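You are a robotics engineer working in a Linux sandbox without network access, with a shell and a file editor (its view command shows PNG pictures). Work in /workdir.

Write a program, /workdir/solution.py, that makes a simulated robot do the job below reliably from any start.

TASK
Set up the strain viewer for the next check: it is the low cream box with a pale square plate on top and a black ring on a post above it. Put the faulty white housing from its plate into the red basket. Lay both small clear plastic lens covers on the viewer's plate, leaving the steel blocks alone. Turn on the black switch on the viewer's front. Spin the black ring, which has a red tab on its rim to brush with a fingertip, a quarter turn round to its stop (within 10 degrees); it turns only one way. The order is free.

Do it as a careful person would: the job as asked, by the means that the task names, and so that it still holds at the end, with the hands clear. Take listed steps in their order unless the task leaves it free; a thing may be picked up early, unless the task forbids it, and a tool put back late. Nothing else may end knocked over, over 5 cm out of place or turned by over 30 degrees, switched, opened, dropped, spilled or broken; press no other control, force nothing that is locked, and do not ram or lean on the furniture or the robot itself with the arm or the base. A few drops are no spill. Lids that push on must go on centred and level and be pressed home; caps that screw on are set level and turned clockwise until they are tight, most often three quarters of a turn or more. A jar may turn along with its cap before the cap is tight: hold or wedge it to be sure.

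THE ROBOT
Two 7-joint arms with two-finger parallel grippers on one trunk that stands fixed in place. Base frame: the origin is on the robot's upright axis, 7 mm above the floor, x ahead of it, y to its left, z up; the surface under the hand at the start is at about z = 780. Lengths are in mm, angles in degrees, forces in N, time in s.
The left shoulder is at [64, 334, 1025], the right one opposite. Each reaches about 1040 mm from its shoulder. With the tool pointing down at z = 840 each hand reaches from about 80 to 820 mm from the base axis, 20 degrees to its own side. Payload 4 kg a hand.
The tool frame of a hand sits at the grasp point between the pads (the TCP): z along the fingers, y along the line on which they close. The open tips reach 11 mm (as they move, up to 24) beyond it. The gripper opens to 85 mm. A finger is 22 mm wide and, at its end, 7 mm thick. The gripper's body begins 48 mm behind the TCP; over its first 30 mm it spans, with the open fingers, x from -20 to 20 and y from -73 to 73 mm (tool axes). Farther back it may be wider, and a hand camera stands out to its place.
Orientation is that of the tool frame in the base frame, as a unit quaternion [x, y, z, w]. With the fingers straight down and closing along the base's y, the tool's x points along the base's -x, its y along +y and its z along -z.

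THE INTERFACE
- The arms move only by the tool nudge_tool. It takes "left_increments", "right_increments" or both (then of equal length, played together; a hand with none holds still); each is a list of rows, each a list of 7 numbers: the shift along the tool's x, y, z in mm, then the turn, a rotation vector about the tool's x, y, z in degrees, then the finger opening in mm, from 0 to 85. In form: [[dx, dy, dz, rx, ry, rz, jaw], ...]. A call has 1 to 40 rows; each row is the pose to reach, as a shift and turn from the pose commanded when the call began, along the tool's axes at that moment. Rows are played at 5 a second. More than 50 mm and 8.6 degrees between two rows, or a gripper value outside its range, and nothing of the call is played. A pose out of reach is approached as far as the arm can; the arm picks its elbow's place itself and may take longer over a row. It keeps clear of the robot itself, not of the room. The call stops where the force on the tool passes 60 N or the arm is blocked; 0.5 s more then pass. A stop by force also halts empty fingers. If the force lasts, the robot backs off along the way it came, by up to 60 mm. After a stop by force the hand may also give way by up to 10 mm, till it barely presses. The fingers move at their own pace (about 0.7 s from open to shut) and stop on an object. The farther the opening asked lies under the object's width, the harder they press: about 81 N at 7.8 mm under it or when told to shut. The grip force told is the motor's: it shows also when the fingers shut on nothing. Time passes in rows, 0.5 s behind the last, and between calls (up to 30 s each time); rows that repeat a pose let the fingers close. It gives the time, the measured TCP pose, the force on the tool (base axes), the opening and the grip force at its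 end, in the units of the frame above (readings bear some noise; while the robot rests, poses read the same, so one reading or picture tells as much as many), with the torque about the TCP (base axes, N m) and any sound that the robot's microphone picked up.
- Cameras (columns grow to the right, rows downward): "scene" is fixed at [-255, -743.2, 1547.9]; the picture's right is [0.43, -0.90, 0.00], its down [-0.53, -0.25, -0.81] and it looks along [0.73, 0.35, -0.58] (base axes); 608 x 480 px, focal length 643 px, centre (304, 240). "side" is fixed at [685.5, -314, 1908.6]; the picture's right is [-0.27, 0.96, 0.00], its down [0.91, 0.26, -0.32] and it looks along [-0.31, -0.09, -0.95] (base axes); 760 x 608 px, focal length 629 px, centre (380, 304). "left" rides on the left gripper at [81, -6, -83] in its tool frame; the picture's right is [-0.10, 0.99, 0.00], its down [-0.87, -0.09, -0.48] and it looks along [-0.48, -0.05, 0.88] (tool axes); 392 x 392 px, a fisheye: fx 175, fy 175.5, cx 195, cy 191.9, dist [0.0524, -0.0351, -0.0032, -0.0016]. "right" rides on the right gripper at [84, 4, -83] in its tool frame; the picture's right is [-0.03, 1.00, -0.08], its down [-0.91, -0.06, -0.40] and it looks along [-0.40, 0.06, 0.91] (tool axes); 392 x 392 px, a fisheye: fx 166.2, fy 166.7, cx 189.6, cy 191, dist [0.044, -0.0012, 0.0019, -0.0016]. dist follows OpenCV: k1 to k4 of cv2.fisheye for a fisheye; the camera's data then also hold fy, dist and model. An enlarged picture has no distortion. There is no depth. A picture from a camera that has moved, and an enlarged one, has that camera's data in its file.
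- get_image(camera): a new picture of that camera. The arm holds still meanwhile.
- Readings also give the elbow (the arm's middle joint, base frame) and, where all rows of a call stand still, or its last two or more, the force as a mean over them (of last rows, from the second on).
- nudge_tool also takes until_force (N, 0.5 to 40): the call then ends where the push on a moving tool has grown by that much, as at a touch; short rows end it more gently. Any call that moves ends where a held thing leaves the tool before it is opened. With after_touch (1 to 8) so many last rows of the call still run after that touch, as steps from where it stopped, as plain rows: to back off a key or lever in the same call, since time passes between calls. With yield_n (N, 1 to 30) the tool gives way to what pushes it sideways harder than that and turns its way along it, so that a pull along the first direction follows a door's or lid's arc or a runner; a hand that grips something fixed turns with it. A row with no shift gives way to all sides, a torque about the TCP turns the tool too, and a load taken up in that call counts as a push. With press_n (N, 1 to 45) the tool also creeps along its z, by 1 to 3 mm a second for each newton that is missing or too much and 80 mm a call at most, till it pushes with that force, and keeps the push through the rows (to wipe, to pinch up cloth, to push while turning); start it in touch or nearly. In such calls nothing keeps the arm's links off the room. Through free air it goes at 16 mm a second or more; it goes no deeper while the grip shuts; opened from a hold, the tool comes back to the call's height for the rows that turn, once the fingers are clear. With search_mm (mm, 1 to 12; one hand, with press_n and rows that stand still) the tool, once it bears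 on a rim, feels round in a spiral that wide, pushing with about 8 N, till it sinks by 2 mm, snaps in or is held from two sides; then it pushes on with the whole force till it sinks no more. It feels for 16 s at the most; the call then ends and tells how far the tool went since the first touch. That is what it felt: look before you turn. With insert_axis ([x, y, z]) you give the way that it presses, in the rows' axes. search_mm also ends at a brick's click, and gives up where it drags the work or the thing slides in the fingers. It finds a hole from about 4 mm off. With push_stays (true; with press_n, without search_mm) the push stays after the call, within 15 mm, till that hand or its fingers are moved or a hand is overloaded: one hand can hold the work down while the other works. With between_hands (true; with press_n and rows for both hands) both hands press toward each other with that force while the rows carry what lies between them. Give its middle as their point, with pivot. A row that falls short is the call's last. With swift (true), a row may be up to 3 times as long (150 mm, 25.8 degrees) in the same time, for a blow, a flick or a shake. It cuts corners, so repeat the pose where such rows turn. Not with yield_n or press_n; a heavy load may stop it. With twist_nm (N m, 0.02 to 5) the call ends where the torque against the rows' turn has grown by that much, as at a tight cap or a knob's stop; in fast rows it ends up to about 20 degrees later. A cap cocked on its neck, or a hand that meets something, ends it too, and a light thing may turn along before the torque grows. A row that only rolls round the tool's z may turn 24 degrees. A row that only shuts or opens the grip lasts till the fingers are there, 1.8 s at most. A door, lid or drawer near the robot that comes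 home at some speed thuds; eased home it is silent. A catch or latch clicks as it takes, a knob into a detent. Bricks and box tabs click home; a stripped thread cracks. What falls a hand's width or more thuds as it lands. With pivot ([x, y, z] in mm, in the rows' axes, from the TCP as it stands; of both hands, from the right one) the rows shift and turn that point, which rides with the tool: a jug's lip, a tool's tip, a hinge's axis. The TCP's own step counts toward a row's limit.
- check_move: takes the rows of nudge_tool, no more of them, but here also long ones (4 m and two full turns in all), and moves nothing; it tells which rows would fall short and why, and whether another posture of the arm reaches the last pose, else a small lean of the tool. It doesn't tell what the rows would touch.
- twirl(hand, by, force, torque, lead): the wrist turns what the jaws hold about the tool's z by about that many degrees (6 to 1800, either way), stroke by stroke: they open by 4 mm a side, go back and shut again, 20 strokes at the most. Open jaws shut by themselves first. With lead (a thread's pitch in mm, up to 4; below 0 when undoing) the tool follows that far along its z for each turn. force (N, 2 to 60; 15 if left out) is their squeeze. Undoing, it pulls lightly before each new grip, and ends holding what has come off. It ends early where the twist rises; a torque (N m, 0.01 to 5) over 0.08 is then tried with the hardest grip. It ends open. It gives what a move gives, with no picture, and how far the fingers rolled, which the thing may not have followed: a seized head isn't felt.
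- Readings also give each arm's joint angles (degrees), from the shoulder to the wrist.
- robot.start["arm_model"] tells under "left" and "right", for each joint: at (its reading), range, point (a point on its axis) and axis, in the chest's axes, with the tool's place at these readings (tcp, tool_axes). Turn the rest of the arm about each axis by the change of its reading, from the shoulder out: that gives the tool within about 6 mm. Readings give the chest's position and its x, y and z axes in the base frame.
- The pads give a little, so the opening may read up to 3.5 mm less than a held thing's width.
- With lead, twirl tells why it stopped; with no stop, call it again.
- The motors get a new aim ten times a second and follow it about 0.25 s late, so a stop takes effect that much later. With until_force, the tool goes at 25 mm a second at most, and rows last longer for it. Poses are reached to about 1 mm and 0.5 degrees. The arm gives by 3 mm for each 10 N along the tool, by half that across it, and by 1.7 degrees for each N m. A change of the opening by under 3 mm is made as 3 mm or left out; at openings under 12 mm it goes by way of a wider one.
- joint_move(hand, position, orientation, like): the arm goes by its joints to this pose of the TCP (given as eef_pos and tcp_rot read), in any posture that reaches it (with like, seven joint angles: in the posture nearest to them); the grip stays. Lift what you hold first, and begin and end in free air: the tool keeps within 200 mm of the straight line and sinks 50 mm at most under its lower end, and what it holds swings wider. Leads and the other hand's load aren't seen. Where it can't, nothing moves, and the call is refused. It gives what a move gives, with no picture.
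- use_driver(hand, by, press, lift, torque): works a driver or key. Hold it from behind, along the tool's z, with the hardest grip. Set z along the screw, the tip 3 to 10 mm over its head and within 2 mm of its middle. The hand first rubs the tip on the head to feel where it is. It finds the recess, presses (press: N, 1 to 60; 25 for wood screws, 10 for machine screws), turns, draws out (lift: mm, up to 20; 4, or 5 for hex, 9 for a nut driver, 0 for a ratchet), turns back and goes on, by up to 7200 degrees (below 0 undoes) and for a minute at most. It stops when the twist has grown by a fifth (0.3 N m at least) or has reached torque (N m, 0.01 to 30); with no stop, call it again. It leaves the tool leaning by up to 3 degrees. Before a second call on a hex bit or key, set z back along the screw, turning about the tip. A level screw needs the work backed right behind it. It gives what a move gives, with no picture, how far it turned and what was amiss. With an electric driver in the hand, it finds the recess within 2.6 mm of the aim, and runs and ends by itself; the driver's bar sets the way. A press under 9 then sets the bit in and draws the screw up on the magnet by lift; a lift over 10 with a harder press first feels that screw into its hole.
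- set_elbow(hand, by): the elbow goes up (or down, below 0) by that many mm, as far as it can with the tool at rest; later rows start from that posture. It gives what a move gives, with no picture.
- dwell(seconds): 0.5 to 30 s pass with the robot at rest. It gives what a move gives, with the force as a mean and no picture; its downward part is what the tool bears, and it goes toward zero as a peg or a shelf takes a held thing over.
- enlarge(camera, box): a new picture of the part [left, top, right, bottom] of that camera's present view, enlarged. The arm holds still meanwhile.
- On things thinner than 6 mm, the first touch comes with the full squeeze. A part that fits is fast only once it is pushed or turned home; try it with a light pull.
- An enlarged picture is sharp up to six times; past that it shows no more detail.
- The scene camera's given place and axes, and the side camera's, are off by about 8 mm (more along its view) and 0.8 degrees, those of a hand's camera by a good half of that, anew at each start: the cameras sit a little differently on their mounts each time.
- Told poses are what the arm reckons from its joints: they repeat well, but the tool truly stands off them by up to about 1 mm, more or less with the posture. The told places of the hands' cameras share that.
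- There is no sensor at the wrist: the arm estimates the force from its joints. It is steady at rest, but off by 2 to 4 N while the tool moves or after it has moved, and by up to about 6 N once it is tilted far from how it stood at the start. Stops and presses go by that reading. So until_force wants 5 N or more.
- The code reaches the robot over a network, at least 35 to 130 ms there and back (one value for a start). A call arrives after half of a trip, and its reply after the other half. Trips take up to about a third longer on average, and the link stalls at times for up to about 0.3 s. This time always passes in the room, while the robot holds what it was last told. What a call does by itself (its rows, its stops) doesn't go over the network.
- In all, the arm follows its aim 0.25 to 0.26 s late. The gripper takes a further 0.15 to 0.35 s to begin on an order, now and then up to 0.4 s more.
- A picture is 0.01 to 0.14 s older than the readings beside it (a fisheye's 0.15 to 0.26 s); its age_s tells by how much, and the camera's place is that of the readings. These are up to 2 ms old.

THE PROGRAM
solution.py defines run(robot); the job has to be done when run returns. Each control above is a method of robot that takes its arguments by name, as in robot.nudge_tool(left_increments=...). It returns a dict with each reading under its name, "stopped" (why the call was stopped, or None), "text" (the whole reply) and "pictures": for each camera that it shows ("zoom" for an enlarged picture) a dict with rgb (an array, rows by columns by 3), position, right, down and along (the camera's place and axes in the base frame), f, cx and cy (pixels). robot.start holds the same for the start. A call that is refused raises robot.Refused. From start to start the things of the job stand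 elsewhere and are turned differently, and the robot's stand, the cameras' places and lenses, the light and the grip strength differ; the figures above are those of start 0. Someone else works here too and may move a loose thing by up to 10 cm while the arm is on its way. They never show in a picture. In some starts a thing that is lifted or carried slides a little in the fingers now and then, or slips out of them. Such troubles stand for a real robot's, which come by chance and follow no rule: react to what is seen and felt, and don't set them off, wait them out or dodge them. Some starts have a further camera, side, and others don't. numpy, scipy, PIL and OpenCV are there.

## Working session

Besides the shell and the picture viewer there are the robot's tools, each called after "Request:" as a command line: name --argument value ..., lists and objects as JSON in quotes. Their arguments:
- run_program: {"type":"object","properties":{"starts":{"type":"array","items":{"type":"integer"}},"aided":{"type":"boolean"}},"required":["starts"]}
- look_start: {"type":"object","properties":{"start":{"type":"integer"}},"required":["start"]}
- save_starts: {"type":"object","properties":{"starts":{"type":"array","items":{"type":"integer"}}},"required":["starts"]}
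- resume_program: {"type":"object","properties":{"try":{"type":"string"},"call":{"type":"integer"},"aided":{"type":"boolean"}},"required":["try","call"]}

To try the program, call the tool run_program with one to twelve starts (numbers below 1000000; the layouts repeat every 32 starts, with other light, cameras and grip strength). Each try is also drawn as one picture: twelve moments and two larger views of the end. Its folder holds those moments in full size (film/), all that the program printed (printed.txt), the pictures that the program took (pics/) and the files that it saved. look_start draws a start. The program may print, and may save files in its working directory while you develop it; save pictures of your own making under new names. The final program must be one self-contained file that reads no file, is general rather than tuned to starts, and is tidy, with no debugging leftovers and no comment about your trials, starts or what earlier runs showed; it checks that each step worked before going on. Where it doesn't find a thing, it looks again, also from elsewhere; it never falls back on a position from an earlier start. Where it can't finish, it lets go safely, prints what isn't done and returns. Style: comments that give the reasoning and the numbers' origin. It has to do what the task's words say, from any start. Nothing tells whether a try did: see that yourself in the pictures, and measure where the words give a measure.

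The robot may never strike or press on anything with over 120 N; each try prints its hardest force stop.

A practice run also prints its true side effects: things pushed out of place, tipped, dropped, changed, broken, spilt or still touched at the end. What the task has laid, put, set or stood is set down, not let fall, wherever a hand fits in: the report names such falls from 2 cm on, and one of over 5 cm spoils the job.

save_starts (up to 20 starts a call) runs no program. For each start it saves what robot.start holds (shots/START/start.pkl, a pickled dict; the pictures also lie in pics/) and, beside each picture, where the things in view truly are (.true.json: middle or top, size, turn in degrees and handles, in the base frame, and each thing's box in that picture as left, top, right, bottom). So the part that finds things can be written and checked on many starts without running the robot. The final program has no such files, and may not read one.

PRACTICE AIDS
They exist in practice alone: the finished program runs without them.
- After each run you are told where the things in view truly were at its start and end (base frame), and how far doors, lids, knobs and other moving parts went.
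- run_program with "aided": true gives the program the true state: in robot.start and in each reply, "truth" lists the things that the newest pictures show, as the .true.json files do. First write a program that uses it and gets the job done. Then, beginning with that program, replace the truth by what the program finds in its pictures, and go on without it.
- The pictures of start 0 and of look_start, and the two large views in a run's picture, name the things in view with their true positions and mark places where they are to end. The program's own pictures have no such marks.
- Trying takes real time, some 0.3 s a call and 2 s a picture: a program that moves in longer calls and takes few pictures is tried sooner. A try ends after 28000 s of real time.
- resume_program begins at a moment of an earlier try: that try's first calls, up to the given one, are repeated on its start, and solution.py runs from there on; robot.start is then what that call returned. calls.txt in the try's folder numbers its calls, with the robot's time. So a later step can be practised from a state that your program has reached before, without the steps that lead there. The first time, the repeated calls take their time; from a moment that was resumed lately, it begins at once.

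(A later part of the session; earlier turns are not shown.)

```bash
cd /workdir/dev; for n in 329 332; do echo == $n; grep -v -E "measure_viewer|set_jaw|bask" ../runs/034_start$n/trace.txt | cut -c1-150 | sed -n '9,62p' | grep -v lens; done; echo == 323; tail -22 ../runs/034_start323/trace.txt | grep -v measure_v | cut -c1-150
```

```text
== 329
29 #58 confirm True hous at [-53.9 -65.7  91.8] yaw 245 sh 0 ERR [0.8 2.2 2.5] -0.3 tilt 0 [0.73] cpu 0
79 #61 find_near True hous at [-53.9 -65.8  91.9] yaw 245 sh 0 ERR [0.  0.7 1.1] -0.1 tilt 0 [0.75] cpu 1
79 #61 plan_transfer 11.6 tilt 20 w 51  cpu 3
92 #62 confirm True hous at [-53.3 -65.9  91. ] yaw 246 sh 0 ERR [0.7 0.7 0.2] 0.4 tilt 0 [0.49] cpu 0
96 #62 stroke 0.5  cpu 0
126 #66 find_near False hous at [-77.7  71.   92.1] yaw 240 sh 0 ERR [-108.6  -80.4   99.2] -120.3 tilt 20 [0.1, 0.19] cpu 2
126 #131 find_anywhere False hous at [-77.7  71.   92.1] yaw 240 sh 0 ERR [-108.6  -80.4   99.2] -120.3 tilt 20 62 tiles [0.36, 0.33, 0.21, 0.21] cpu 
226 #135 find_near False hous at [-77.8  71.   92.1] yaw 240 sh 0 ERR [-108.6  -80.4   99.2] -120.3 tilt 20 [0.08, 0.16] cpu 2
226 #189 find_anywhere False hous at [-77.8  71.   92.1] yaw 240 sh 0 ERR [-108.6  -80.4   99.2] -120.3 tilt 20 52 tiles [0.35, 0.31, 0.26, 0.21] cpu 
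309 #193 find_near False hous at [-77.8  71.2  92.2] yaw 240 sh 0 ERR [-108.6  -80.4   99.2] -120.3 tilt 20 [0.04, 0.1] cpu 2
309 #260 find_anywhere False hous at [-77.8  71.2  92.2] yaw 240 sh 0 ERR [-108.6  -80.4   99.2] -120.3 tilt 20 63 tiles [0.34, 0.29, 0.24, 0.23] cpu 
416 #260   ! joint_move None F [0.5, 0.1, 0.5] w 85.3 dq 41 []
416 #260   like [  88  -46  105   66  -89  -13 -124] got [  92  -39  122   66 -130   -3  -95] from [  83  -33  114   76  -54   30 -136]
423 #264 find_near False hous at [-0.2  0.1 92.4] yaw 355 sh 0 ERR [ -19.4 -149.4   99.2] -5.0 tilt 20 [0.11, 0.14] cpu 3
423 #322 find_anywhere False hous at [-0.2  0.1 92.4] yaw 355 sh 0 ERR [ -19.4 -149.4   99.2] -5.0 tilt 20 52 tiles [0.26, 0.23, 0.23, 0.21] cpu 81
522 #326 find_near False hous at [ -0.5 280.2   0.2] yaw 355 sh 0 ERR [-44.3 148.6   1. ] -5.0 tilt 20 [-0.0, 0.07] cpu 2
522 #382 find_near True hous at [ 27.9 142.5   0. ] yaw 3 sh 1 ERR [-2.1  4.6  0.8] 2.6 tilt 20 [0.24, 0.46] cpu 2
522 #382 find_anywhere True hous at [ 27.9 142.5   0. ] yaw 3 sh 1 ERR [-2.1  4.6  0.8] 2.6 tilt 20 52 tiles [0.46, 0.4, 0.3, 0.26] cpu 77
610 #386 find_near True hous at [ 33. 140.  -0.] yaw 10 sh 1 ERR [3.7 2.2 0.7] 9.4 tilt 20 [0.31, 0.37] cpu 2
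610 #386 plan_transfer None  cpu 1
610 #386 plan_transfer None  cpu 1
630 #391 plan_transfer 8.5 tilt 30 w 38  cpu 3
652 #392 stroke 0.3  cpu 0
680 #394 plan_transfer 8.1 tilt 37 w 38  cpu 4
695 #395 stroke 0.3  cpu 0
710 #395 refused joint_move the robot refused a move (it found no way there; nothing moved)
719 #395   ! nudge_tool stopped in row 10 (right hand): the force on the tool changed by as much as was asked; the F [-0.1, 0.0, 1.9] w 39.3 dq 0 []
719 #395 stroke 5.8  cpu 0
740 #402 plan_transfer 6.3 tilt 37 w 57  cpu 7
758 #406 plan_transfer 7.8 tilt 44 w 57  cpu 7
780 #407 stroke 0.4  cpu 0
792 #410 plan_transfer 6.6 tilt 37 w 57  cpu 4
812 #411 stroke 0.5  cpu 0
844 #414 plan_transfer 6.8 tilt 44 w 38  cpu 3
870 #415 stroke 0.5  cpu 0
887 #415   ! nudge_tool stopped in row 10 (right hand): the force on the tool changed by as much as was asked; the F [-0.8, -0.6, 2.6] w 36.3 dq 0 []
887 #415 stroke 4.6  cpu 0
915 #422 find_near True hous at [ 32.6 136.    0.1] yaw 359 sh 0 ERR [ 3.9 -1.9  0.4] -1.0 tilt 20 [0.36, 0.44] cpu 2
== 332
100 #73 find_near True hous at [-60.1  20.8  92. ] yaw 179 sh 0 ERR [-0.7 -0.2 -0.1] 1.0 tilt 0 [0.7] cpu 1
100 #73 plan_transfer 11.9 tilt 37 w 45  cpu 2
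114 #75 confirm False hous at [-60.1  20.8  92. ] yaw 179 sh 0 ERR [ 3.3 80.8 -0.1] -1.0 tilt 0 [-0.02, -0.0] cpu 0
121 #79 find_near False hous at [-60.   20.6  92.1] yaw 179 sh 0 ERR [ 3.3 80.8 -0.1] -1.0 tilt 0 [0.07, 0.16] cpu 2
121 #81 find_near True hous at [-55.5 -66.8  91.9] yaw 180 sh 0 ERR [-0.6 -0.3 -0.3] -0.1 tilt 0 [0.73] cpu 1
121 #81 find_anywhere True hous at [-55.5 -66.8  91.9] yaw 180 sh 0 ERR [-0.6 -0.3 -0.3] -0.1 tilt 0 [0.6, 0.73] cpu 3
137 #84 find_near True hous at [-55.  -66.9  91.9] yaw 180 sh 0 ERR [-0.1 -0.4 -0.3] -0.1 tilt 0 [0.74] cpu 1
137 #84 plan_transfer 11.2 tilt 30 w 45  cpu 3
156 #85 confirm True hous at [-55.1 -67.2  91.8] yaw 180 sh 0 ERR [-0.2 -0.6 -0.4] -0.1 tilt 0 [0.59] cpu 0
161 #85 stroke 0.3  cpu 0
187 #88 find_near True hous at [-143.4  156.1    0. ] yaw 282 sh 1 ERR [-0.1  0.7  0.5] 0.3 tilt 180 [0.56] cpu 1
187 #88 plan_transfer None  cpu 1
187 #88 plan_transfer None  cpu 1
187 #88 plan_push [-111.1  157.3    0. ]  cpu 11
209 #89 confirm True hous at [-143.7  155.8    0.4] yaw 281 sh 1 ERR [-0.5  0.5  0.8] -0.2 tilt 180 [0.69] cpu 0
215 #89 stroke 0.2  cpu 0
226 #91 find_near True hous at [-113.2  159.3    0.1] yaw 281 sh 1 ERR [-1.1 -0.2  0.6] -0.2 tilt 180 [0.59] cpu 1
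226 #91 plan_transfer None  cpu 1
226 #91 plan_transfer None  cpu 1
226 #91 plan_push [-54.  160.8   0.1]  cpu 21
261 #92 confirm True hous at [-113.2  159.6    0.4] yaw 282 sh 1 ERR [-1.   0.1  0.9] -0.1 tilt 180 [0.6] cpu 0
268 #92 stroke 0.5  cpu 0
281 #96 find_near False hous at [-54.6 160.8   0.1] yaw 281 sh 1 ERR [ 1.3 -8.2  0.6] -8.2 tilt 180 [0.0, -0.01] cpu 2
281 #137 find_anywhere False hous at [-54.6 160.8   0.1] yaw 281 sh 1 ERR [ 1.3 -8.2  0.6] -8.2 tilt 180 40 tiles [0.3, 0.24, 0.23, 0.22] cpu 58
361 #140 find_near True hous at [-57.  169.8   0.1] yaw 111 sh 1 ERR [-0.1  0.4  0.6] -178.3 tilt 180 [0.45, 0.51] cpu 2
361 #140 plan_transfer None  cpu 1
361 #140 plan_transfer None  cpu 1
361 #140 plan_push [-24.7 170.6   0.1]  cpu 19
394 #142 confirm False hous at [-57.  169.8   0.1] yaw 111 sh 1 ERR [-0.1  0.4  0.6] -178.3 tilt 180 [0.22, 0.18] cpu 0
400 #142 stroke 0.6  cpu 0
412 #146 find_near False hous at [-25.1 170.7   0. ] yaw 111 sh 1 ERR [ 2.2 -9.8  0.6] 170.7 tilt 180 [0.0, -0.11] cpu 2
412 #185 find_anywhere False hous at [-25.1 170.7   0. ] yaw 111 sh 1 ERR [ 2.2 -9.8  0.6] 170.7 tilt 180 38 tiles [0.31, 0.27, 0.24, 0.22] cpu 51
479 #187 find_near True hous at [-29.5 181.1   0.1] yaw 300 sh 1 ERR [-0.9  0.2  0.6] -0.3 tilt 180 [0.6] cpu 1
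479 #187 plan_transfer None  cpu 1
479 #187 plan_transfer None  cpu 1
479 #187 plan_push [ 29.7 179.4   0.1]  cpu 39
526 #188 confirm True hous at [-29.3 180.9   0.1] yaw 300 sh 1 ERR [-0.7  0.   0.6] -0.2 tilt 180 [0.47] cpu 0
533 #188 stroke 0.6  cpu 0
542 #191 find_near True hous at [ 17.4 198.5   0. ] yaw 305 sh 1 ERR [-0.9 -0.1  0.6] -0.3 tilt 180 [0.66] cpu 1
542 #191 plan_transfer None  cpu 1
542 #191 plan_transfer None  cpu 2
542 #191 plan_push [ -5.4 175.5   0. ]  cpu 15
572 #192 confirm True hous at [ 17.2 198.8  -0.1] yaw 305 sh 1 ERR [-1.1  0.3  0.4] -0.5 tilt 180 [0.77] cpu 0
578 #192 stroke 0.9  cpu 0
588 #195 find_near True hous at [ -9.2 179.    0.1] yaw 299 sh 1 ERR [ 0.8 -2.6  0.6] 0.5 tilt 180 [0.44, 0.53] cpu 2
588 #195 plan_transfer None  cpu 2
588 #195 plan_transfer None  cpu 2
588 #195 plan_push [-37.4 163.3   0.1]  cpu 6
616 #197 confirm True hous at [ -9.2 179.    0.1] yaw 299 sh 1 ERR [ 0.8 -2.6  0.6] 0.5 tilt 180 [0.14, 0.49] cpu 0
623 #197 stroke 0.5  cpu 0
639 #201 plan_transfer 7.6 tilt 37 w 50  cpu 18
== 323
1955 #1675 find_near False lens at [329.6 452.5   0. ] yaw 305 sh 3 ERR [ 180.4 -375.8   -0.3] 8.6 tilt 180 [0.09, 0.31] cpu 1
1955 #1721 find_anywhere False lens at [329.6 452.5   0. ] yaw 305 sh 3 ERR [ 180.4 -375.8   -0.3] 8.6 tilt 180 44 tiles [0.35, 0.28, 0.25, 0.24] cpu 
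1998 #1724 find_near False lens at [329.6 452.5   0. ] yaw 305 sh 3 ERR [ 180.4 -375.8   -0.3] 8.6 tilt 180 [0.1, 0.27] cpu 1
1998 #1779 find_anywhere False lens at [329.6 452.5   0. ] yaw 305 sh 3 ERR [ 180.4 -375.8   -0.3] 8.6 tilt 180 47 tiles [0.28, 0.25, 0.24, 0.23] cpu 
1998 #1780 confirm True lens at [ 30.  -27.8  92.1] yaw 135 sh 1 ERR [ 50.8 194.   94.7] 18.8 tilt 180 [0.68] cpu 0
1998 #1781 ring_turn -0.3 true [0.0, 0.0, -0.0, 0.0, 0.0, -0.0] [0.87] cpu 0
2040 #1781 set_jaw 0.0 0.0  cpu 0
2047 #1781 stroke 0.7  cpu 0
2059 #1781   ! nudge_tool None F [8.2, 3.8, 2.4] w 0.0 dq 0 []
2060 #1781   ! nudge_tool None F [11.9, 6.8, 3.0] w 0.0 dq 0 []
2062 #1782 ring_turn 89.5 true [0.0, 0.0, -0.0, 0.0, 0.0, -0.0] [0.92] cpu 0
2062 #1782 switch_turn None true [0.0, 0.0, -0.0, 0.0, 0.0, -0.0]  cpu 0
2066 #1782 set_jaw 85.0 85.2  cpu 0
2076 #1785 switch_turn 0.3 true [0.0, 0.0, -0.0, 0.0, 0.0, -0.0] [0.6] cpu 0
2079 #1785 set_jaw 50.0 50.4  cpu 0
2080 #1787 ring_turn 90.0 true [0.0, 0.0, -0.0, 0.0, 0.0, -0.0] [0.0, 0.87] cpu 0
2080 #1788 switch_turn 0.4 true [0.0, 0.0, -0.0, 0.0, 0.0, -0.0] [0.61] cpu 0
2084 #1788 set_jaw 85.0 85.2  cpu 0
```

```bash
cd /workdir/dev && ls && cat build.sh && wc -l src/*.py && diff -rq src src_033
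```

```text
a.txt
aided.py
b.txt
bb.py
body_D.py
body_H.py
build.sh
bv.py
calib.pkl
cases.pkl
cb.pkl
cb.png
cb.py
cb_old.pkl
ck.sh
ck2.sh
covers.pkl
dbg.py
drop.py
e.py
e1.py
e10.py
e11.py
e2.py
e3.py
e4.py
e5.py
e6.py
e7.py
e8.py
e9.py
ef.py
expo.py
fake.py
feas.py
fitv.py
fp.py
fz.py
fz1.txt
fz2.txt
glare.py
lead.py
lib.py
lib0.py
logs.py
m1.png
m2.png
mb.py
mb_A_1.pkl
mb_A_2.pkl
mb_B_1.pkl
mb_D_1.pkl
mb_D_2.pkl
mb_E_1.pkl
mb_E_2.pkl
mb_H_1.pkl
mb_H_2.pkl
mb_N_1.pkl
mb_N_2.pkl
meas.py
meas2.py
mk.py
mont.py
mv.py
o1.txt
one.py
probe1.py
probe2.py
probe3.py
rel.py
room.py
rp.py
rs.py
rs2.py
se1.txt
se2.txt
src
src_015
src_016
src_020
src_024
src_029
src_030
src_032
src_033
st.py
st_fall.txt
st_move.txt
sub.py
sw.py
sw2.py
sw3.py
t1.py
t2.py
t3.py
t4.py
t5.py
t6.py
t7.py
t8.py
truths.py
v1.py
v2.py
v3.py
v4.py
v5.py
v6.py
v7.py
var_B.py
var_D.py
var_E.py
var_F.py
var_G.py
var_H.py
vb.py
vis0.py
vt.py
why.py
why2.py
#!/bin/bash
cd /workdir/dev; cat src/*.py > lib.py; cat lib.py "$@" > ../solution.py
     9 src/00_head.py
    94 src/10_base.py
   152 src/20_arm.py
    80 src/30_shapes.py
   120 src/35_looks.py
   205 src/40_plan.py
   132 src/45_scene.py
   176 src/50_strokes.py
    95 src/55_body.py
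   180 src/60_camera.py
   194 src/65_match.py
   159 src/70_eyes.py
   529 src/80_job.py
  2125 total
```

```bash
cd /workdir/dev && cat src/80_job.py
```

```text
# ----------------------------------------------------------------------------------------------
# The job.
# ----------------------------------------------------------------------------------------------

SQUEEZE = 4.5     # mm asked under a thing's width: some 30 N, firm for light parts and far from the full 81 N
JAW_PLAYS = (15, 8)     # mm by which the fingers open wider than a thing; the second only where it is cramped
HARDEST_PUSH = 50.0     # N: a control may take 42, and the robot stops at 60
TRAVEL_GAPS = (40, 22, 12)     # tried in turn on ways through free air
CARRY_GAPS = (14, 9)           # the same with a load, which is to stay low
SAG = 10.0        # mm more are kept free under a load, since it may slide down in the fingers

# The middles of the parts of the bench that are searched one by one, in the viewer's frame.
BENCH_PARTS = [(0, 0, PLATE_TOP), (0, 280, 0), (60, -190, 0), (280, 250, 0), (280, -30, 0), (-180, 80, 0)]

Transfer = namedtuple("Transfer", "cost grip takes")


class NoWay(Trouble):
    pass


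class Job:
    def __init__(self, body, eyes):
        self.body, self.eyes, self.scene = body, eyes, eyes.scene
        self.arm = self.idle = None
        self.way_out = []     # tool poses that lead from the present stroke back to free air
        self.tried = []       # the last poses of all strokes so far
        self.dead_ends = []   # the places that a pushed thing didn't get to

    # ---- moving ----

    def room(self, target=None, without=None):
        return self.scene.room(self.idle.outline(self.body.reading), target, without)

    def planner(self, room, opening=None, load=NO_LOAD):
        return Planner(self.arm, room, self.body.jaw[self.arm] if opening is None else opening, load, self.tried)

    def choose_way(self, planner, options):
        """The best option that a way leads to, and that way. With a load the way itself matters, so
        three options are compared with their ways."""
        here, shortlist = self.body.joints(planner.arm), []
        for tool in self.way_out:
            here = planner.arm.follow(here[None], tool[None])[0][0]
        for option in sorted(options, key=lambda o: o.cost + 0.6 * np.abs(o.first - here).max()):
            if len(shortlist) < 6 and all(np.abs(option.first - other.first).max() > 0.25 for other in shortlist):
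                shortlist.append(option)
        gaps, toll, rivals = (CARRY_GAPS, self.scene.fall_toll, 3) if len(planner.load) else (TRAVEL_GAPS, None, 1)
        ways = []
        for option in shortlist:
            routes = (planner.route(here, option.first, gap, toll) for gap in gaps)
            if len(ways) < rivals and (route := next(filter(None, routes), None)):
                ways.append((option, route))
        if not ways:
            raise NoWay("the arm finds no free way there")
        return min(ways, key=lambda way: way[0].cost + way[1].cost)

    def travel(self, planner, options):
        """Go to the beginning of one of the options, and return that option. A thing that has just
        been gripped is only lifted once its way is known."""
        for _ in range(6):
            option, route = self.choose_way(planner, options)
            self.back_out()
            if all(self.swing(planner, *leg) for leg in zip(route.postures, route.postures[1:])):
                self.tried.append(option.stroke.poses[-1])
                return option
        raise Trouble("the arm doesn't take the postures asked")

    def swing(self, planner, start, goal):
        """One leg of a route. joint_move goes straight in joint space as long as the tool neither
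        strays nor sinks much, so a leg that would is halved. So is one that it refuses, as it does
        close to things; the short piece that is left is made as a guarded glide. Returns False if
        the arm has picked another posture on the way, from which the route isn't known to be free."""
        arm, t, size = planner.arm, np.linspace(0, 1, 13)[:, None], np.degrees(np.abs(goal - start).max())
        if len(planner.load) and not self.holding():
            raise Trouble("it slipped out of the fingers")
        if np.degrees(np.abs(self.body.joints(arm) - start).max()) > 20:
            return False
        tools = arm.forward(start + t * (goal - start))[0]
        trail = tools[:, :3, 3]
        stray = np.linalg.norm(trail - trail[0] - t * (trail[-1] - trail[0]), axis=1).max()
        halve, stopped = stray > 120 or trail[[0, -1], 2].min() - trail[:, 2].min() > 30 or size > 95, None
        if not halve:
            try:
                stopped = self.body.go_to(arm, goal)
            except Refusal:
                halve = size > 10
                if not halve:
                    posture, reached = arm.follow(self.body.joints(arm)[None], tools[-1:])
                    if not reached[0] or planner.gaps(posture).min() < min(planner.gaps(goal).min(), 0) - 5:
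                        raise
                    stopped = self.body.glide(arm, tools[4::4], 5, 2 * GUARD)
        if stopped:
            raise Trouble(f"the arm was stopped on its way ({stopped})")
        middle = (start + goal) / 2
        return not halve or self.swing(planner, start, middle) and self.swing(planner, middle, goal)

    def stroke(self, poses, step, guard):
        """Make a guarded stroke, and note the way back out. Returns how far from its end it stopped."""
        self.body.glide(self.arm, poses, step, guard)
        apart = np.linalg.norm(np.array(poses)[:, :3, 3] - self.body.tool(self.arm)[:3, 3], axis=1)
        self.way_out = poses[max(apart.argmin() - 1, 0)::-1]
        return apart[-1]

    def back_out(self):
        """A slip ends a call too, so what is left of the way is tried again."""
        for _ in range(3):
            if not self.way_out or not self.body.glide(self.arm, self.way_out, 12):
                break
            apart = np.linalg.norm(np.array(self.way_out)[:, :3, 3] - self.body.tool(self.arm)[:3, 3], axis=1)
            self.way_out = self.way_out[apart.argmin():]
        self.way_out = []

    def open_to(self, opening):
        if abs(self.body.jaw[self.arm] - opening) > 2:
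            self.body.set_jaw(self.arm, opening)

    def look_at(self, points, eyes, earlier):
        """Bring the hand's camera to one of the eye points. It should have the points in plain sight, and
        differ in direction and attitude from the earlier looks (tool poses; this one is added).
        Every look also serves to measure the viewer; returns whether that was seen."""
        self.open_to(WIDE_OPEN)
        planner, target, strokes = self.planner(self.room()), points.mean(0), []
        for eye in eyes:
            alike = sum(np.exp(4 * (unit(eye - target) @ unit((old @ self.arm.camera)[:3, 3] - target) - 1)) for old in earlier)
            cost = np.linalg.norm(eye - target) / 150 + 3 * alike + 10 * (1 - planner.room.open_to(eye, points).mean())
            strokes += [Stroke([tool], cost + 3 * sum(np.exp(-(degrees_apart(tool, old) / 75) ** 2) for old in earlier))
                        for tool in look_poses(self.arm, eye, target)]
        self.travel(planner, planner.options(strokes, least=20, most=300))
        earlier.append(self.body.tool(self.arm))
        return self.eyes.measure_viewer(self.eyes.hand, self.scene.doubt + 10)

    def park_idle_arm(self):
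        """An idle hand that hangs over the work is drawn back to its own shoulder, out of the way
        of the other arm and of the cameras."""
        work, tool = self.scene.viewer.to_base([0, 150, 0]), self.body.tool(self.idle)
        if np.linalg.norm((tool[:3, 3] - work)[:2]) > 600:
            return
        room = self.scene.room(self.arm.outline(self.body.reading))
        planner, strokes = Planner(self.idle, room, self.body.jaw[self.idle]), []
        for angle, roll, rise in itertools.product(range(-60, 61, 20), (-45, 0, 45), (0, 60)):
            spot = [*(self.idle.shoulder + 320 * heading(angle))[:2], tool[2, 3] + rise]
            near = max(800 - np.linalg.norm((spot - work)[:2]), 0)
            strokes.append(Stroke([pose(spin(EZ, roll) @ tool[:3, :3], spot)], near / 100))
        self.travel(planner, planner.options(strokes, least=30))

    # ---- finding ----

    def survey(self):
        """Find the viewer roughly, then measure it from three sides with the hand's camera. Those
        views also tell how the cameras truly sit, which brings their error down to about 1 mm."""
        scene = self.scene
        for arm, roll in [(None, 0), *itertools.product(self.body.arms[::-1], (50, -100))]:
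            if arm:     # a hand may hide the viewer; going up is safe, and rolling sweeps its own camera round
                tool = self.body.tool(arm)
                self.body.glide(arm, [pose(spin(EZ, roll) @ tool[:3, :3], tool[:3, 3] + 60 * EZ)])
            if self.eyes.find_viewer():
                break
        else:
            raise Trouble("the strain viewer isn't in sight")
        self.arm, self.idle = sorted(self.body.arms, key=lambda a: np.linalg.norm(a.shoulder - scene.viewer.foot))
        self.eyes.work_with(self.arm)
        self.attempt("draw back the idle arm", self.park_idle_arm)
        looks, good = [], 0
        while good < 3:
            if len(looks) == 7:
                raise Trouble("the strain viewer can't be measured")
            middle = scene.viewer.to_base([0, 0, 170])
            good += self.look_at(middle[None], eye_points(middle, (420, 510), (25, 40, 55)), looks)
            scene.doubt = (scene.doubt, 20.0, 10.0, 0.0)[good]
        self.eyes.measure_viewer(self.eyes.fixed, 70)
        # Part of the housing could pass for a cover, so the covers are only sought once it is known.
        for thing in (scene.basket, scene.housing, *scene.covers):
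            if thing.kind is not COVER or scene.housing.place:
                self.eyes.find_anywhere(thing)

    def look_closely(self, thing, doubt, earlier):
        """Look at the thing's place and doubt mm round it. Returns whether the arm gets there."""
        size, place = thing.shape.size, thing.place
        x, y, _ = 0.8 * size + doubt
        around = place.to_base(corners((-x, -y, size[2] / 2), (x, y, size[2])))
        elevations = (45, 58, 72, 85) if doubt else (45, 58, 72)     # the steepest looks into gaps
        try:
            self.look_at(around, eye_points(place.foot, size[0] + doubt + np.array([190, 260, 350]), elevations), earlier)
        except NoWay:
            return False
        return True

    def locate(self, thing):
        """Measure a thing from close by. Each look goes to the likeliest clue: the thing's last place,
        a match seen from afar, or else some part of the bench. After a look in vain that clue counts
        for less, and the bench is searched from there. The last place is worth three looks."""
        viewer, last, looks = self.scene.viewer, Match(0.6, thing.shape, thing.place), []
        parts = [Match(EXPECTED, thing.shape, Place(*viewer.to_base(spot), 0, viewer.scale)) for spot in BENCH_PARTS]
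        clues = [*parts, last] if last.place else [*parts]
        for _ in range(15):
            best = np.argmax([clue.score for clue in clues])
            thing.believe(clues[best])
            if self.look_closely(thing, 150 * max(last.score - clues[best].score, 0), looks):
                if self.eyes.find_near(thing, self.eyes.hand):
                    return
                if score := self.eyes.find_anywhere(thing, [clue.place for clue in clues[len(parts):]]):
                    clues.append(Match(score, thing.shape, thing.place))
            clues[best] = clues[best]._replace(score=0.7 * clues[best].score)
        thing.believe(last)
        raise Trouble(f"the {thing.kind.name} isn't to be found")

    # ---- taking and putting ----

    def take_options(self, thing, play):
        """The grips that fit where the thing lies, best first, each with its options."""
        room, support = self.room(target=thing), self.scene.support(thing.place)
        takes = []
        for grip in grips(thing, play):
            strokes = list(landings(thing.place.level @ grip.take, grip.cost))
            if options := self.planner(room, grip.opening, grip.load).options(strokes, support):
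                takes.append((grip, options))
        return sorted(takes, key=lambda take: take[1][0].cost)

    def put_options(self, thing, grip, spots):
        """The less the wrist has to move from where the thing is taken, the shorter the carry.
        The basket may be moved meanwhile, so a stroke into it has to begin above its rim."""
        if grip.laid.on_edge and self.scene.on_plate(spots[0][0]):     # the covers are to lie flat there
            return []
        planner, strokes = self.planner(self.room(without=thing), grip.opening, grip.load), []
        wrist = apply(thing.place.level @ grip.take, -self.arm.wrist * EZ)
        for spot, cost in spots:
            end = spot.level @ grip.put
            strokes += landings(end, cost + np.linalg.norm(apply(end, -self.arm.wrist * EZ) - wrist) / 250, (0.2, 0.5, 1))
        if self.scene.in_basket(spots[0][0]):
            strokes = [s for s in strokes if s.poses[0][2, 3] - s.poses[-1][2, 3] > BASKET_SHAPE.size[2] + SAG]
        tolls = self.scene.fall_toll(np.array([stroke.poses[0] for stroke in strokes]))
        strokes = [stroke._replace(cost=stroke.cost + toll / 2) for stroke, toll in zip(strokes, tolls)]
        return planner.options(strokes, self.scene.support(spots[0][0]), most=30)

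    def plan_transfer(self, thing, spots):
        """The grip that best serves both ends, or None. Each way to take the thing is priced with
        the best way to put it down after that."""
        for play in JAW_PLAYS if spots else ():
            transfers = []
            for grip, takes in self.take_options(thing, play):
                if len(transfers) < 6 and (puts := self.put_options(thing, grip, spots)):
                    postures, costs = np.array([p.first for p in puts]), np.array([p.cost for p in puts])
                    takes = [t._replace(cost=t.cost + (costs + 1.5 * np.abs(postures - t.first).max(1)).min())
                             for t in takes]
                    transfers.append(Transfer(min(t.cost for t in takes), grip, takes))
            if transfers:
                return min(transfers, key=lambda transfer: transfer.cost)
        return None

    def holding(self):
        """Empty fingers reach the opening asked; on a thing they stay some 3 mm wider."""
        return self.body.width(self.arm) > self.body.jaw[self.arm] + 1.2

    def take(self, thing, transfer, trusting):
        """A thing may have been moved while the arm was on its way, so it is looked for again from
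        the stroke's beginning. With trusting, only a sighting elsewhere counts against going on."""
        grip, planned = transfer.grip, thing.place
        self.open_to(grip.opening)
        option = self.travel(self.planner(self.room(target=thing)), transfer.takes)
        if not self.eyes.confirm(thing) and not trusting:
            raise Trouble(f"the {thing.kind.name} isn't seen where it was")
        change = thing.place.level @ np.linalg.inv(planned.level)
        if np.linalg.norm(thing.place.foot - planned.foot) > 5 or degrees_apart(change, np.eye(4)) > 6:
            raise Trouble(f"the {thing.kind.name} has been moved")
        poses = [shifted(p, thing.place.foot - planned.foot) for p in option.stroke.poses]
        if self.stroke(poses, 5, GUARD) > 4:
            raise Trouble(f"the hand met something on its way to the {thing.kind.name}")
        self.body.set_jaw(self.arm, grip.width - SQUEEZE)
        if not self.holding():
            raise Trouble(f"the fingers missed the {thing.kind.name}")
        # It is only to be lifted till it and the hand are clear.
        planner = self.planner(self.room(without=thing), grip.width, grip.load)
        clear = np.minimum(*planner.hand_gaps(np.array(self.way_out))) > 12
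        self.way_out = self.way_out[:np.argmax([*clear, True]) + 1]

    def put(self, thing, grip, spots, still_there):
        """Carry the thing to one of spots() and lower it till it touches. still_there() tells, at
        the last moment, whether the place for it is as it was planned."""
        sagging = np.vstack([grip.load, grip.load - SAG * np.append(grip.put[2, :3], 0)])
        for _ in range(4):
            planner = self.planner(self.room(without=thing), grip.width, sagging)
            option = self.travel(planner, self.put_options(thing, grip, spots()))
            if still_there():
                break
        else:
            raise Trouble(f"the place for the {thing.kind.name} can't be made out")
        # The arm gives 2.4 mm before the guard trips; the rest of the 5 mm allows for the cameras' error.
        *approach, end = option.stroke.poses
        self.stroke([*approach, shifted(end, -5 * EZ)], 4, GUARD)
        # A thing that has slid down in the fingers touches early, by its own height at the most.
        early = self.body.tool(self.arm)[2, 3] - end[2, 3]
        if self.holding() and early > grip.laid.size[2] + 5:
            raise Trouble(f"the {thing.kind.name} met something on its way down")
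        if early > 4:
            self.lower(early + 5)

    def lower(self, depth):
        """Straight down, till what is held bears on something."""
        if self.holding():
            tool = self.body.tool(self.arm)
            self.way_out = [tool, *self.way_out]
            self.body.glide(self.arm, [shifted(tool, -depth * EZ)], 4, GUARD)

    def let_go(self, thing, grip):
        """Open, note where the thing must be now, and leave."""
        frame = self.body.tool(self.arm) @ np.linalg.inv(grip.put)
        yaw = np.degrees(np.arctan2(frame[1, 0], frame[0, 0]))
        thing.moved_to(self.scene.resting(thing, Place(*frame[:3, 3], yaw, thing.place.scale)))
        thing.shape, thing.fallen = grip.laid, not self.holding()
        self.body.set_jaw(self.arm, grip.opening)
        self.back_out()

    def carry(self, thing, transfer, spots, still_there, trusting):
        """Whatever goes wrong, this ends with an empty hand in free air. A thing that can't be
        delivered is put back, or failing that set down where it is."""
        grip = transfer.grip
        try:
            self.take(thing, transfer, trusting)
        except Exception:
            self.open_to(grip.opening)
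            self.back_out()
            raise
        try:
            self.put(thing, grip, spots, still_there)
        except Exception:
            put_back = partial(self.put, thing, grip, lambda: [(thing.place, 0.0)], lambda: True)
            if self.holding() and not self.attempt(f"put the {thing.kind.name} back", put_back):
                self.lower(400)
            raise
        finally:
            self.let_go(thing, grip)

    def plan_push(self, thing):
        """Ways to slide a thing that no grip fits, and where it gets to: the nearest place at which
        several grips fit, or else the one with the most grips, the most room and the least reach."""
        place, pushes, barred = thing.place, [], set()
        planner, touching = self.planner(self.room(target=thing), 0), (*self.scene.support(place), "target")
        skews = (0, -10, 10, -20, 20, -32, 32, -45, 45)     # the pads' friction carries up to about 45 degrees

        def passable(step):
            untried = all(np.linalg.norm(step.foot - end.foot) > 12 for end in self.dead_ends)
            return untried and self.scene.is_free(thing, step, -2)

        for distance, skew, side in itertools.product((30, 55, 80, 110, 140), skews, (0, 90, 180, 270)):
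            steps = [place.moved(t * heading(place.yaw + side + skew)) for t in np.linspace(8, distance, distance // 7)]
            free = (skew, side) not in barred and all(map(passable, steps))
            options = free and planner.options(list(push_strokes(thing, side, skew, distance)), touching, least=0)
            if not options:
                barred.add((skew, side))
                continue
            thing.place = goal = steps[-1]
            fitting = len(self.take_options(thing, JAW_PLAYS[0]))
            thing.place = place
            if fitting >= 6:
                return options, goal
            room = planner.room.gap(goal.foot[None, None] + 30 * EZ, np.zeros(1), touching)[0]
            pushes.append((100 * fitting + 4 * room - np.linalg.norm(goal.foot - self.arm.shoulder), options, goal))
        if not pushes:
            raise Trouble(f"the hand can't get at the {thing.kind.name}")
        return max(pushes, key=lambda push: push[0])[1:]

    def push(self, thing, options, goal):
        planned = thing.place
        self.open_to(0)
        poses = self.travel(self.planner(self.room(target=thing)), options).stroke.poses
        if self.eyes.confirm(thing) and np.linalg.norm(thing.place.foot - planned.foot) > 5:
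            raise Trouble(f"the {thing.kind.name} has been moved")
        short, back = self.stroke(poses[:-2], 4, GUARD), planned.foot - goal.foot
        if short < 4:
            self.way_out = poses[-2:]
        else:
            self.dead_ends.append(goal)
        thing.moved_to(goal.moved(back * min(short / np.linalg.norm(back), 1)))
        self.back_out()

    def bring(self, thing, arrived, spots, still_there=lambda: True):
        """Get a thing to its place, and see it there. If no one grip serves both ends, it is put
        down in the open and taken anew; if no grip fits at all, it is first slid clear. A thing that
        has merely fallen into its place is taken up again and set down, if a grip fits."""
        if thing.place and not thing.fallen and self.eyes.confirm(thing) and arrived():
            return
        last_seen = None
        for _ in range(8):
            self.locate(thing)
            transfer = (thing.fallen or not arrived()) and self.plan_transfer(thing, spots())
            if arrived() and not transfer:
                return
            # Seen twice at one place, it is there, even if the flat view from the grip doesn't show it.
            trusting = last_seen is not None and np.linalg.norm(thing.place.foot - last_seen) < 3
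            last_seen = thing.place.foot
            in_the_open = self.scene.open_spots(thing)
            if transfer:
                move = partial(self.carry, thing, transfer, spots, still_there, trusting)
            elif transfer := self.plan_transfer(thing, in_the_open):
                move = partial(self.carry, thing, transfer, lambda: in_the_open, lambda: True, trusting)
            else:
                move = partial(self.push, thing, *self.plan_push(thing))
            try:
                move()
            except Trouble as trouble:
                print(f"Trying again: {trouble}.")
        raise Trouble(f"the {thing.kind.name} didn't get there in eight tries")

    # ---- the steps ----

    def bin_housing(self):
        scene = self.scene

        def basket_seen():
            return scene.basket.place and self.eyes.confirm(scene.basket) or self.eyes.find_anywhere(scene.basket)

        def basket_unmoved():
            """If it is seen nowhere, it is the hand over it that hides it."""
            before = scene.basket.place
            basket_seen()
            return np.abs(np.abs(before.to_model(scene.basket.place.to_base(100 * EX))) - 100 * EX).max() < 6

        if not basket_seen():
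            self.locate(scene.basket)
        self.bring(scene.housing, lambda: scene.in_basket(scene.housing.place), scene.basket_spots, basket_unmoved)

    def lay_cover(self, cover):
        self.bring(cover, lambda: self.scene.on_plate(cover.place) and not cover.shape.on_edge, self.scene.plate_spots)

    def press_along(self, poses):
        """Follow an arc whose last two poses lie at and beyond a stop. A control may be stiff, and the
        arm and the finger give, so the aim is put ahead by as much as the pad lags until it gets on.
        The stop is felt as a push clearly harder than any on the way."""
        body, arm = self.body, self.arm
        goals, at_rest = np.array(poses)[:, :3, 3], body.force(arm)
        index, lead, hardest = 0, np.zeros(3), 0.0
        for _ in range(80):
            stopped = body.glide(arm, [shifted(poses[index], lead)], 4)
            push, tool = at_rest - body.force(arm), body.tool(arm)
            if index < len(poses) - 2:
                hardest = max(hardest, np.linalg.norm(push))
            if stopped or np.linalg.norm(push) > min(GUARD + 1.2 * hardest, HARDEST_PUSH):
                return
            pad = tool[:3, 3] - (body.width(arm) - body.jaw[arm]) * np.sign(push @ tool[:3, 1]) * tool[:3, 1]
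            apart = np.linalg.norm(goals - pad, axis=1)
            if apart[index] > 2.2 and apart.argmin() <= index:
                lead += min(apart[index], 3.0) * unit(goals[index] - pad)
                continue
            index = max(index, apart.argmin()) + 1
            if index == len(poses):
                return
            # Only the level part of the push is kept; an upward one would lift the finger off.
            way = unit((goals[index] - goals[index - 1]) * [1, 1, 0])
            lead = way * max((body.aim[arm][:3, 3] - pad) @ way, 0)

    def work_control(self, read_turn, strokes, opening, touching):
        """Push the switch or the ring round until it is seen at its stop, at 90 degrees. A stroke aims
        a little beyond the stop, and further at each try."""
        for beyond in (0, 6, 12, 18):
            turn = read_turn()
            if turn > 85:
                return
            self.open_to(opening)
            planner = self.planner(self.room())
            poses = self.travel(planner, planner.options(list(strokes(turn, beyond)), touching)).stroke.poses
            if self.stroke(poses[:2], 5, GUARD) < 4:
                self.way_out = poses[-2:]
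                self.press_along(poses[2:-2])
                # Where it got stuck, the finger leaves from there.
                short = self.body.tool(self.arm)[:3, 3] - poses[-3][:3, 3]
                self.way_out = [shifted(p, short) for p in poses[-2:]]
            self.back_out()
        if read_turn() < 82:
            raise Trouble("it doesn't get to its stop")

    def see_turn(self, read, target, eyes):
        """A control's turn as seen from here, or else from places with a better view."""
        looks = []
        while (turn := read()) is None:
            if len(looks) == 4:
                raise Trouble("it can't be made out")
            self.look_at(target[None], eyes, looks)
        return turn

    def switch_on(self):
        scene = self.scene
        in_front = scene.viewer.to_base(SWITCH_HUB - 25 * EX)
        eyes = [eye for eye in eye_points(in_front, (190, 250, 320, 400), (20, 30, 40, 48)) if faces_switch(scene.viewer, eye)]
        self.work_control(partial(self.see_turn, self.eyes.switch_turn, in_front, eyes),
                          lambda turn, beyond: switch_strokes(scene.viewer, turn, 25 + beyond), SWITCH_OPENING, ("switch",))

    def spin_ring(self):
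        scene = self.scene
        above = scene.viewer.to_base([0, 0, TAB_TOP])
        self.work_control(partial(self.see_turn, self.eyes.ring_turn, above, eye_points(above, (250, 320), (35, 50, 65))),
                          lambda turn, beyond: ring_strokes(scene.viewer, turn, 5 + beyond / 2), 0, ("tab",))

    def withdraw(self):
        """Leave the hand high and back from the viewer."""
        middle = self.scene.viewer.to_base([0, 0, 170])
        self.look_at(middle[None], eye_points(middle, (470, 550), (40, 55)), [])

    def attempt(self, what, step):
        """Returns whether the step worked. An unforeseen error ends only this step, like any trouble."""
        try:
            step()
            return True
        except Exception as trouble:
            print(f"Could not {what}: {trouble}.")
            with contextlib.suppress(Trouble):
                self.back_out()
            return False

    def run(self):
        """The housing leaves the plate first, to make room. The lamp comes last, since the covers are
        found by their look on the unlit plate. Each step begins by looking whether it is done, so a
        second round both checks that the first still holds and makes up for what failed."""
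        first, second = self.scene.covers
        moves = {"put the faulty housing into the basket": self.bin_housing,
                 "lay one lens cover on the plate": partial(self.lay_cover, first),
                 "lay the other lens cover on the plate": partial(self.lay_cover, second)}
        controls = {"spin the ring to its stop": self.spin_ring, "turn on the switch": self.switch_on}
        done = dict.fromkeys([*moves, *controls], False)
        if self.attempt("survey the bench", self.survey):
            for steps in (moves, moves, controls, controls):
                done.update({what: self.attempt(what, step) for what, step in steps.items()})
            self.attempt("draw back the hand", self.withdraw)
        undone = [what for what in done if not done[what]]
        print("Not done: " + "; ".join(undone) + "." if undone else "The strain viewer is set up.")


def run(robot):
    body = Body(robot)
    Job(body, Eyes(body)).run()
```

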